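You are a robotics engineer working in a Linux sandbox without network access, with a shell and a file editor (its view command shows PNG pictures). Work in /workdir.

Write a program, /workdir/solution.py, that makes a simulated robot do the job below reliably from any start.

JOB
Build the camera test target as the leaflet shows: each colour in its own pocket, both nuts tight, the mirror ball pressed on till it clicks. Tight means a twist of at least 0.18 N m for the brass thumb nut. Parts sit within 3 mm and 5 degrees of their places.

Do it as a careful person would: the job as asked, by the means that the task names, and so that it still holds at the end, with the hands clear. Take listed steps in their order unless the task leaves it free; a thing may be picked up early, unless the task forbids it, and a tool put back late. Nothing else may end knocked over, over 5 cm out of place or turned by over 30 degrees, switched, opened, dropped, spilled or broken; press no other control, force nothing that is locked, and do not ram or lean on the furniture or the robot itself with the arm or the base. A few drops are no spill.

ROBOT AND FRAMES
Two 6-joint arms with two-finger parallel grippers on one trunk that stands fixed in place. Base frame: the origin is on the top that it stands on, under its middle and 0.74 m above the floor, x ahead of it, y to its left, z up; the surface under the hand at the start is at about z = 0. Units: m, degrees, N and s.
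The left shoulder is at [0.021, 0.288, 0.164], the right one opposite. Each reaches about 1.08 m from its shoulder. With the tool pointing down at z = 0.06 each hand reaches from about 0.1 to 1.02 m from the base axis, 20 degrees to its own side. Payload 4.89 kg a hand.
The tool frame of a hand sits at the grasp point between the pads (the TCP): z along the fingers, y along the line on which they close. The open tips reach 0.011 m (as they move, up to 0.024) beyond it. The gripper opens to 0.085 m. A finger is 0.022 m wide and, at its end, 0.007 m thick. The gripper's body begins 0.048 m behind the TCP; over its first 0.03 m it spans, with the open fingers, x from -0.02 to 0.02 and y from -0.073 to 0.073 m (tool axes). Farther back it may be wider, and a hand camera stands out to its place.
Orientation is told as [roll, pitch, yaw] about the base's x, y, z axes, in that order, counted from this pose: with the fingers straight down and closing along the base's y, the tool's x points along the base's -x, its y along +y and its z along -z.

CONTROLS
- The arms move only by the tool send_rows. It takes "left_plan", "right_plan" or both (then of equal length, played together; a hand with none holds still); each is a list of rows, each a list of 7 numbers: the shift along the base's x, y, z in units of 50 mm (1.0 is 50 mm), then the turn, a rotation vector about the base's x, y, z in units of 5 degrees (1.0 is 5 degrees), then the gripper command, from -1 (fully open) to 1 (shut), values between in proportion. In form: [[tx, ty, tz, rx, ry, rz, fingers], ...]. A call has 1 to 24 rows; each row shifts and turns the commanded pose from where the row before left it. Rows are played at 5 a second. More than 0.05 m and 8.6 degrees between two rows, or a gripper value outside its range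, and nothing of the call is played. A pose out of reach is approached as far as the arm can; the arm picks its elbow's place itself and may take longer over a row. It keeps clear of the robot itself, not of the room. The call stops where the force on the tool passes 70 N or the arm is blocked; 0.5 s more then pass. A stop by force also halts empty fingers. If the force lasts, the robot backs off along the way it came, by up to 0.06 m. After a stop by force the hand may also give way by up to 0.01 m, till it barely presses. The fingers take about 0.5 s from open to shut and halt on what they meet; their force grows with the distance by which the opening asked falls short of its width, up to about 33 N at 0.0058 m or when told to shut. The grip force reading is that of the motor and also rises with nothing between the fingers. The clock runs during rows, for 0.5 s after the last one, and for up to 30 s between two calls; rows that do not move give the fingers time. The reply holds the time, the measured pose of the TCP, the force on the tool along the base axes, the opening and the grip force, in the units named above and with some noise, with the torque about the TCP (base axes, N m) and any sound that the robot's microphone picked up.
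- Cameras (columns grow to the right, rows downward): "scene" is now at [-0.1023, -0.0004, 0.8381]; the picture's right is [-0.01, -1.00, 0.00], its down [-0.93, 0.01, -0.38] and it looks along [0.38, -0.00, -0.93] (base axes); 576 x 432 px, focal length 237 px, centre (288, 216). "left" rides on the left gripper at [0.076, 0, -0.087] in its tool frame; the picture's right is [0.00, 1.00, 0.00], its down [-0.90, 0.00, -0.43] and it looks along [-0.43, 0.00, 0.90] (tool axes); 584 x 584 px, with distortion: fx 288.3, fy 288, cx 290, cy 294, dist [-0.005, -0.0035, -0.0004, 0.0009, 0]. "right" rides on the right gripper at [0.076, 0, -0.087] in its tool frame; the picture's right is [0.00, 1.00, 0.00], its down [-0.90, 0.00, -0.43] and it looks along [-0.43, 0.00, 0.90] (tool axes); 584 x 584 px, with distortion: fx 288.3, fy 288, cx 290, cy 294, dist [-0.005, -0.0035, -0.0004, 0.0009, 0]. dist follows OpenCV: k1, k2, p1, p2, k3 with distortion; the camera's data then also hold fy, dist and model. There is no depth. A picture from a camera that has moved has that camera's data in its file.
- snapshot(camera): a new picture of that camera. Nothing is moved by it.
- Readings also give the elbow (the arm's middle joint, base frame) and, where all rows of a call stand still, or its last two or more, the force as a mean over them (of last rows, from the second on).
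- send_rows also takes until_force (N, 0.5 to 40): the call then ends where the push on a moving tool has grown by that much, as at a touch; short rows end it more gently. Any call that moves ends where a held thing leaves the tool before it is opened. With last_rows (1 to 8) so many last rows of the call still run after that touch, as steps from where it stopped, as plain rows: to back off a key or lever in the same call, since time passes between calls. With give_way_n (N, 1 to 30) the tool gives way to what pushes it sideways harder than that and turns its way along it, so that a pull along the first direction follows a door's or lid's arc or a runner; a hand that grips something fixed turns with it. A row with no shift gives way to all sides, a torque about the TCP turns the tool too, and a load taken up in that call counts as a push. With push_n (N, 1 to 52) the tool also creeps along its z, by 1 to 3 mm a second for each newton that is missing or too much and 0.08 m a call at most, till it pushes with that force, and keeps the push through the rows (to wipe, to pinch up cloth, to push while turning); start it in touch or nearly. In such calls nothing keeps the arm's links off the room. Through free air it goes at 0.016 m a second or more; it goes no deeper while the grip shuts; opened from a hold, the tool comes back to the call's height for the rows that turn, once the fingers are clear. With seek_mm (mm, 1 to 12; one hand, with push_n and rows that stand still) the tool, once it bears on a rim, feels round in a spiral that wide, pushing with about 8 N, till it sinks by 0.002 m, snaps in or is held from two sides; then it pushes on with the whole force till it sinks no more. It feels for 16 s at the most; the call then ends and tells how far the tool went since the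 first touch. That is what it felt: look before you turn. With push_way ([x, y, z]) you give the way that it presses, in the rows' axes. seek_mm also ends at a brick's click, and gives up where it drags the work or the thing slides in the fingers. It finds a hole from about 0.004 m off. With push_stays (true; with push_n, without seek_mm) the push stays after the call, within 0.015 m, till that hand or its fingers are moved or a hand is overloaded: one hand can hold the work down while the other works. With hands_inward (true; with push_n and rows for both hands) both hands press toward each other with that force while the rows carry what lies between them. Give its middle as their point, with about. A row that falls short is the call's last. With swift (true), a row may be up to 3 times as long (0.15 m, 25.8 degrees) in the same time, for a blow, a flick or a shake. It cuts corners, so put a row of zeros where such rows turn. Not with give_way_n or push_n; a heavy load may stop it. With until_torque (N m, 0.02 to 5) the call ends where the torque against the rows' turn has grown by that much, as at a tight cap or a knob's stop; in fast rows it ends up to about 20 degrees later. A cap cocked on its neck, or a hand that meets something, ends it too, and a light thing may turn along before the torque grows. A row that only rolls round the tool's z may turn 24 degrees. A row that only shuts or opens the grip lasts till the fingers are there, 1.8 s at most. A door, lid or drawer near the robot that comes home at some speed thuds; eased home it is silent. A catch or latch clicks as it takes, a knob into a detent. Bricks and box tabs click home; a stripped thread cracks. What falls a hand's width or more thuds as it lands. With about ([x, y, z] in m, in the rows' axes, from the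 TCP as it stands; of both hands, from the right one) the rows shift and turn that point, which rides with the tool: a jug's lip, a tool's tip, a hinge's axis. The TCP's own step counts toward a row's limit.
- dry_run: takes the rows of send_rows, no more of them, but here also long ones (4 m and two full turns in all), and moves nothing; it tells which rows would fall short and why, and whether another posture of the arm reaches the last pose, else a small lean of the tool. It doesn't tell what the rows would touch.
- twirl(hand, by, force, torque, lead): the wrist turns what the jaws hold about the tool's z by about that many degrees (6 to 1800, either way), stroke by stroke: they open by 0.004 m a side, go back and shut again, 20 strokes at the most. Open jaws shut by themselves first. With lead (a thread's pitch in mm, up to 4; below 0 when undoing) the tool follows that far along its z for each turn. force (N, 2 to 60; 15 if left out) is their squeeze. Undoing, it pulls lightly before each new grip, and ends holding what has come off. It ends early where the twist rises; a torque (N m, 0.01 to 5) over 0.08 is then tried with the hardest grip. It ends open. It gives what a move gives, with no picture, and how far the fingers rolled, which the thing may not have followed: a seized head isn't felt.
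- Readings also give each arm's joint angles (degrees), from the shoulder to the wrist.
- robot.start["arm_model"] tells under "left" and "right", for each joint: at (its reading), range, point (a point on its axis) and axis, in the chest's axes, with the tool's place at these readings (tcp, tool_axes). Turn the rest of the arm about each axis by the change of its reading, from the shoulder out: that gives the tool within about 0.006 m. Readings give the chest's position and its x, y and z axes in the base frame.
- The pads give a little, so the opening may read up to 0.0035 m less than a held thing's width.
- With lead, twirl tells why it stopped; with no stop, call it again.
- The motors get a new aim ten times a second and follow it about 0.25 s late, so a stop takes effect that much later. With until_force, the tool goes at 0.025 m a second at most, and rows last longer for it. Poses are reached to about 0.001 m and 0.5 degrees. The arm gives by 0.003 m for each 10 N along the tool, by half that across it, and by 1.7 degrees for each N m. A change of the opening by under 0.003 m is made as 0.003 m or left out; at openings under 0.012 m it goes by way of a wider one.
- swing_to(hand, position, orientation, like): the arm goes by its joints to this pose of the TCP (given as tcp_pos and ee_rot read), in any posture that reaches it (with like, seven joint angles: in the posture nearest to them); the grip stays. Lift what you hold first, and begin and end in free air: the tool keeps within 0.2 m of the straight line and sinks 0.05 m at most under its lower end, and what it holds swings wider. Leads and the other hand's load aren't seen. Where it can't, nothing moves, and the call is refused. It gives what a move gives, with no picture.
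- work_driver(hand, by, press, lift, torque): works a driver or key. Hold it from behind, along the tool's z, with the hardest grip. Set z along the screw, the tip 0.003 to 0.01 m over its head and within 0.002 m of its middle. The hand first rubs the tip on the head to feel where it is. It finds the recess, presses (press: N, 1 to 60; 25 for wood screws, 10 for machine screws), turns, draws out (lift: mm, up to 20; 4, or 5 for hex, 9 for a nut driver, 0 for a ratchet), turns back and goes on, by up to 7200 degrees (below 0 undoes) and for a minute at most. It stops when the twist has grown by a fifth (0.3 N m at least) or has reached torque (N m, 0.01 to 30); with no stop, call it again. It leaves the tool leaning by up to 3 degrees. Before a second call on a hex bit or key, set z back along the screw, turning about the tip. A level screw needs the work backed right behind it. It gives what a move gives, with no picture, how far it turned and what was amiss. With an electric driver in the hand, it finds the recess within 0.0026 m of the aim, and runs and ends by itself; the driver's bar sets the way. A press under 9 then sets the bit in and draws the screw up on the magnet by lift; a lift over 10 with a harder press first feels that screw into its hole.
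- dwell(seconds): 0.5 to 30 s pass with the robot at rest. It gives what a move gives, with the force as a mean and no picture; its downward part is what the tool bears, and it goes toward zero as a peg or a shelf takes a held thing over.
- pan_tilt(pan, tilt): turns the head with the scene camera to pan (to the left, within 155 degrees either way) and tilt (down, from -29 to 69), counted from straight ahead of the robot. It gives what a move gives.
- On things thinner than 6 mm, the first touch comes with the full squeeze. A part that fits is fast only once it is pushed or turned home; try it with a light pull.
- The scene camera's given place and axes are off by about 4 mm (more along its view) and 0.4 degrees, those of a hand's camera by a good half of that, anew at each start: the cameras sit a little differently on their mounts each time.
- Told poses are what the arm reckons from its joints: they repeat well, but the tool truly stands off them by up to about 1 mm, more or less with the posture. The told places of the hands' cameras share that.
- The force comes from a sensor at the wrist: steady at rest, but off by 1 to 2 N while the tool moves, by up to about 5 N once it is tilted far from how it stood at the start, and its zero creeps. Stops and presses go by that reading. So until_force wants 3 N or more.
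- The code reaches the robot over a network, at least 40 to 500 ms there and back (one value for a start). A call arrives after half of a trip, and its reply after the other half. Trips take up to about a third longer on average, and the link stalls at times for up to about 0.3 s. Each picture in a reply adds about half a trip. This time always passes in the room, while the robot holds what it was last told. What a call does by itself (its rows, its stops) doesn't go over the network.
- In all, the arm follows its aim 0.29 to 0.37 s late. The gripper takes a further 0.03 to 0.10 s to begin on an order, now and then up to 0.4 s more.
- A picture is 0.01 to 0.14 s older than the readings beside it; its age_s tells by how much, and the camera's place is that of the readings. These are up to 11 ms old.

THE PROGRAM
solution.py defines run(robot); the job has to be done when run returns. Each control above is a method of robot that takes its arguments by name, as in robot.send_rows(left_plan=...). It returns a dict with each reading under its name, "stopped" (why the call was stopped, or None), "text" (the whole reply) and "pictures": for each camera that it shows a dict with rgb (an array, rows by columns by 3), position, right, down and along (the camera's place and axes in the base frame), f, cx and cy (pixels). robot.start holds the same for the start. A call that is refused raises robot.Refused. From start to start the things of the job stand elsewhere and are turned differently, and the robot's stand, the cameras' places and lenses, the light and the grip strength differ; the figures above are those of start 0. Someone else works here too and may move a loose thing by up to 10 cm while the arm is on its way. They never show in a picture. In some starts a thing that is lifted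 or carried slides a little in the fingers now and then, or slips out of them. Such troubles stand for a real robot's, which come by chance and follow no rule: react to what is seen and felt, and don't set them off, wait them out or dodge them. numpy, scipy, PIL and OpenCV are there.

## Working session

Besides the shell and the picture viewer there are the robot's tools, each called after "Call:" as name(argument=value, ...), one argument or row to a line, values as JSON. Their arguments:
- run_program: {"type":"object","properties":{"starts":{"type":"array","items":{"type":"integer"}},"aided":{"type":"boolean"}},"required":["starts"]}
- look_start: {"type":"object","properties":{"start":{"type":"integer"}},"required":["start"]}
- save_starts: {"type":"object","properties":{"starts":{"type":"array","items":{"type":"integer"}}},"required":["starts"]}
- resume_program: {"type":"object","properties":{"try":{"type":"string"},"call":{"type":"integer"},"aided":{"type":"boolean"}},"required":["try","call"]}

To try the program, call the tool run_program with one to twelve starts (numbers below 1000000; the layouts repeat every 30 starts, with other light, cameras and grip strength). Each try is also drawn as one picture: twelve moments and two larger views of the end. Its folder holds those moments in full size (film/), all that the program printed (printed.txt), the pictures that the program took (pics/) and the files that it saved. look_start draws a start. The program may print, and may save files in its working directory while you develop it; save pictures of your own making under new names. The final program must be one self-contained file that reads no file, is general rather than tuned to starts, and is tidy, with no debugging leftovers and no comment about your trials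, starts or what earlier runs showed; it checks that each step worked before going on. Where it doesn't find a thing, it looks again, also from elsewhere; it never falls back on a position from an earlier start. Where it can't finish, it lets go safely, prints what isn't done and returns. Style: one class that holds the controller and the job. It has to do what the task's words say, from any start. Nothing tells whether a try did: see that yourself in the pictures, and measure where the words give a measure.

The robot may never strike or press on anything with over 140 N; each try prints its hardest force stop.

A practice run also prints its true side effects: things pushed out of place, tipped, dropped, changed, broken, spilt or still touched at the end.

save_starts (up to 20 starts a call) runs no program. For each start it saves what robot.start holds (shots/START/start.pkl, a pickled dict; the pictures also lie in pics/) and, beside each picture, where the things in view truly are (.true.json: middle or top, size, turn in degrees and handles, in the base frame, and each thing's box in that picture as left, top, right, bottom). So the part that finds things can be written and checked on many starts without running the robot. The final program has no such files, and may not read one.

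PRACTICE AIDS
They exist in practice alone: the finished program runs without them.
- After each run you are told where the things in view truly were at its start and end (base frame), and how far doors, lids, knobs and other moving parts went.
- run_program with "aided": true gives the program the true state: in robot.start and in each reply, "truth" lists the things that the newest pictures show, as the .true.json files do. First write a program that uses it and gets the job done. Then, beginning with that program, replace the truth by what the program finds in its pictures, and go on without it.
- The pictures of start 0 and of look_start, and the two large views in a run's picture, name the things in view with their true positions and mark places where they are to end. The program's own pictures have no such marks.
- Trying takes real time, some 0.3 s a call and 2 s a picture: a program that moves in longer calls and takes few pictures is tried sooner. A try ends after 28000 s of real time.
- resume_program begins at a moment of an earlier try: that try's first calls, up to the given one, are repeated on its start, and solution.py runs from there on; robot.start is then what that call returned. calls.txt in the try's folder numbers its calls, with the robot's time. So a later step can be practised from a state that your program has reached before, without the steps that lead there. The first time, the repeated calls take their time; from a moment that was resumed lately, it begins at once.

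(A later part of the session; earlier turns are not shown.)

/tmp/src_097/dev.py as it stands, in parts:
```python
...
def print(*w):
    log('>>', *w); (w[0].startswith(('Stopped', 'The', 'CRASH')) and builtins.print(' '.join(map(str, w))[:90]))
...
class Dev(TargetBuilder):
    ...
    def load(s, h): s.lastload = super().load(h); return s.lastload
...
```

View /workdir/tmp/ends97.png

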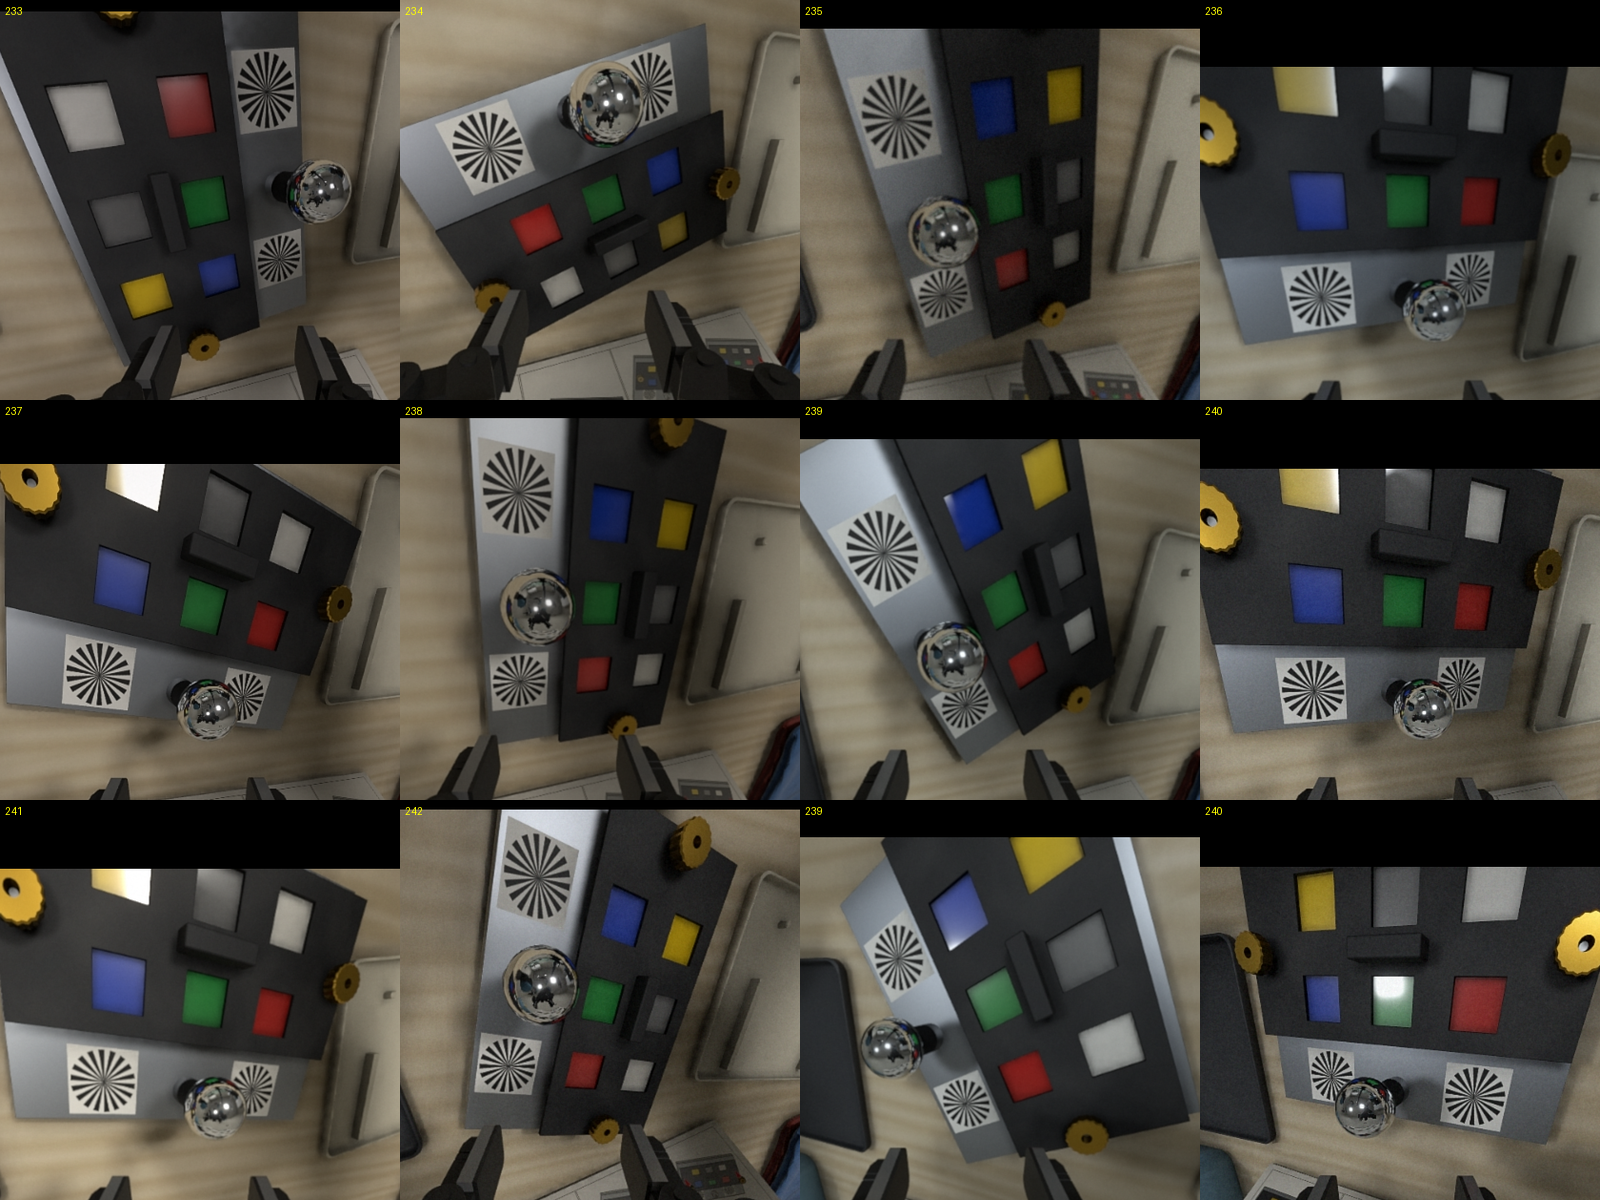

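```bash
cd /workdir; python3 - <<'E'
from PIL import Image, ImageDraw
import glob, json, numpy as np
def pics(s,h): return sorted(glob.glob(f'/workdir/runs/097_start{s}/pics/*_{h}.png'),key=lambda f:int(f.split('/')[-1].split('_')[0]))
out=Image.new('RGB',(1280,640)); P=np.array([0.147,-0.048,0.04]); hits=[]
for f in pics(239,'left'):
    c=json.load(open(f[:-3]+'json')); d=P-c['position']
    u=c['cx']+c['f']*d@c['right']/(d@c['along']); v=c['cy']+c['f']*d@c['down']/(d@c['along'])
    if 10<u<574 and 10<v<400: hits.append((f,u,v))
print([f.split('/')[-1] for f in pics(239,'left')[-8:]], [h[0].split('/')[-1] for h in hits[-2:]])
for i,(f,u,v) in enumerate(hits[-2:]):
    im=Image.open(f).convert('RGB'); ImageDraw.Draw(im).ellipse((u-30,v-30,u+30,v+30),outline='red'); im=im.resize((320,320)); ImageDraw.Draw(im).text((5,5),'239 '+f.split('/')[-1],fill='yellow'); out.paste(im,(320*i,0))
for i,f in enumerate(sorted(glob.glob('/workdir/runs/097_start239/film/*'))[-2:]):
    im=Image.open(f).convert('RGB').crop((170,80,470,380)).resize((320,320)); ImageDraw.Draw(im).text((5,5),'239 '+f.split('/')[-1],fill='yellow'); out.paste(im,(640+320*i,0))
R=pics(240,'right'); print(len(R))
for i,k in enumerate((15,18,24,36)):
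    f=R[k]; im=Image.open(f).convert('RGB').resize((320,320)); ImageDraw.Draw(im).text((5,5),'240 '+f.split('/')[-1],fill='yellow'); out.paste(im,(320*i,320))
out.save('/workdir/tmp/chk97.png')
E
```

```text
['709_left.png', '728_left.png', '758_left.png', '762_left.png', '765_left.png', '774_left.png', '783_left.png', '786_left.png'] ['728_left.png', '762_left.png']
103
```

View /workdir/tmp/chk97.png

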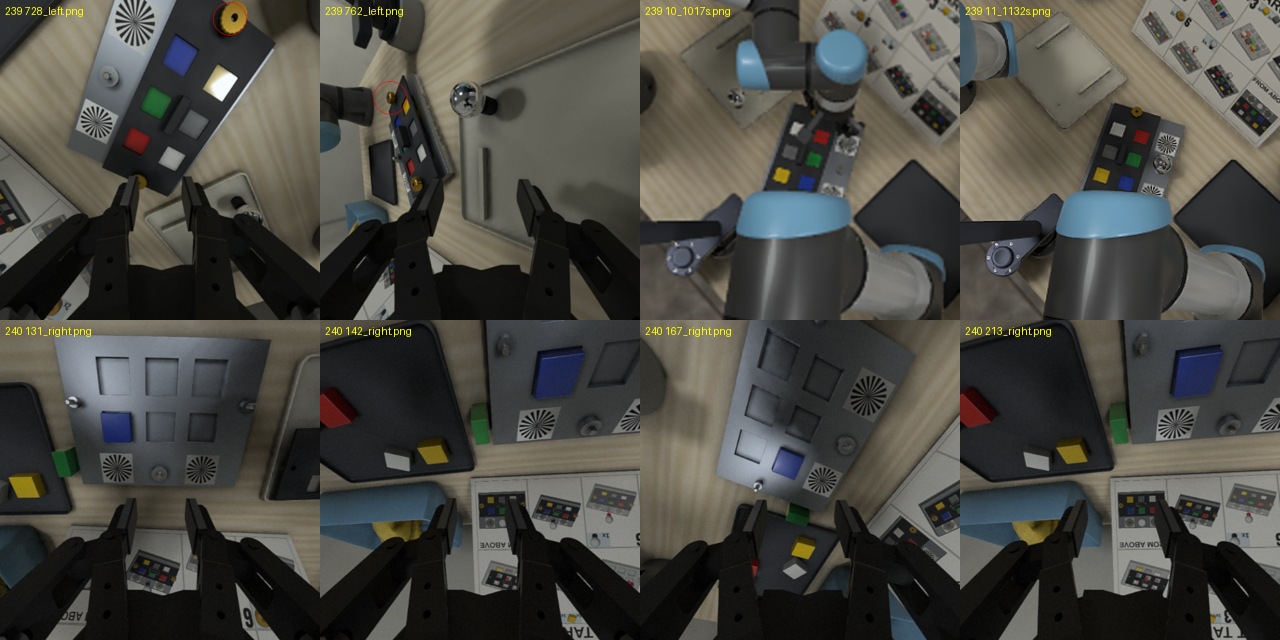

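```bash
cd /workdir; cmp solution.py runs/097_start233/solution.py && cmp solution.py runs/097_start242/solution.py && echo "solution.py is the program of the last ten tries"
```

```text
solution.py is the program of the last ten tries
```

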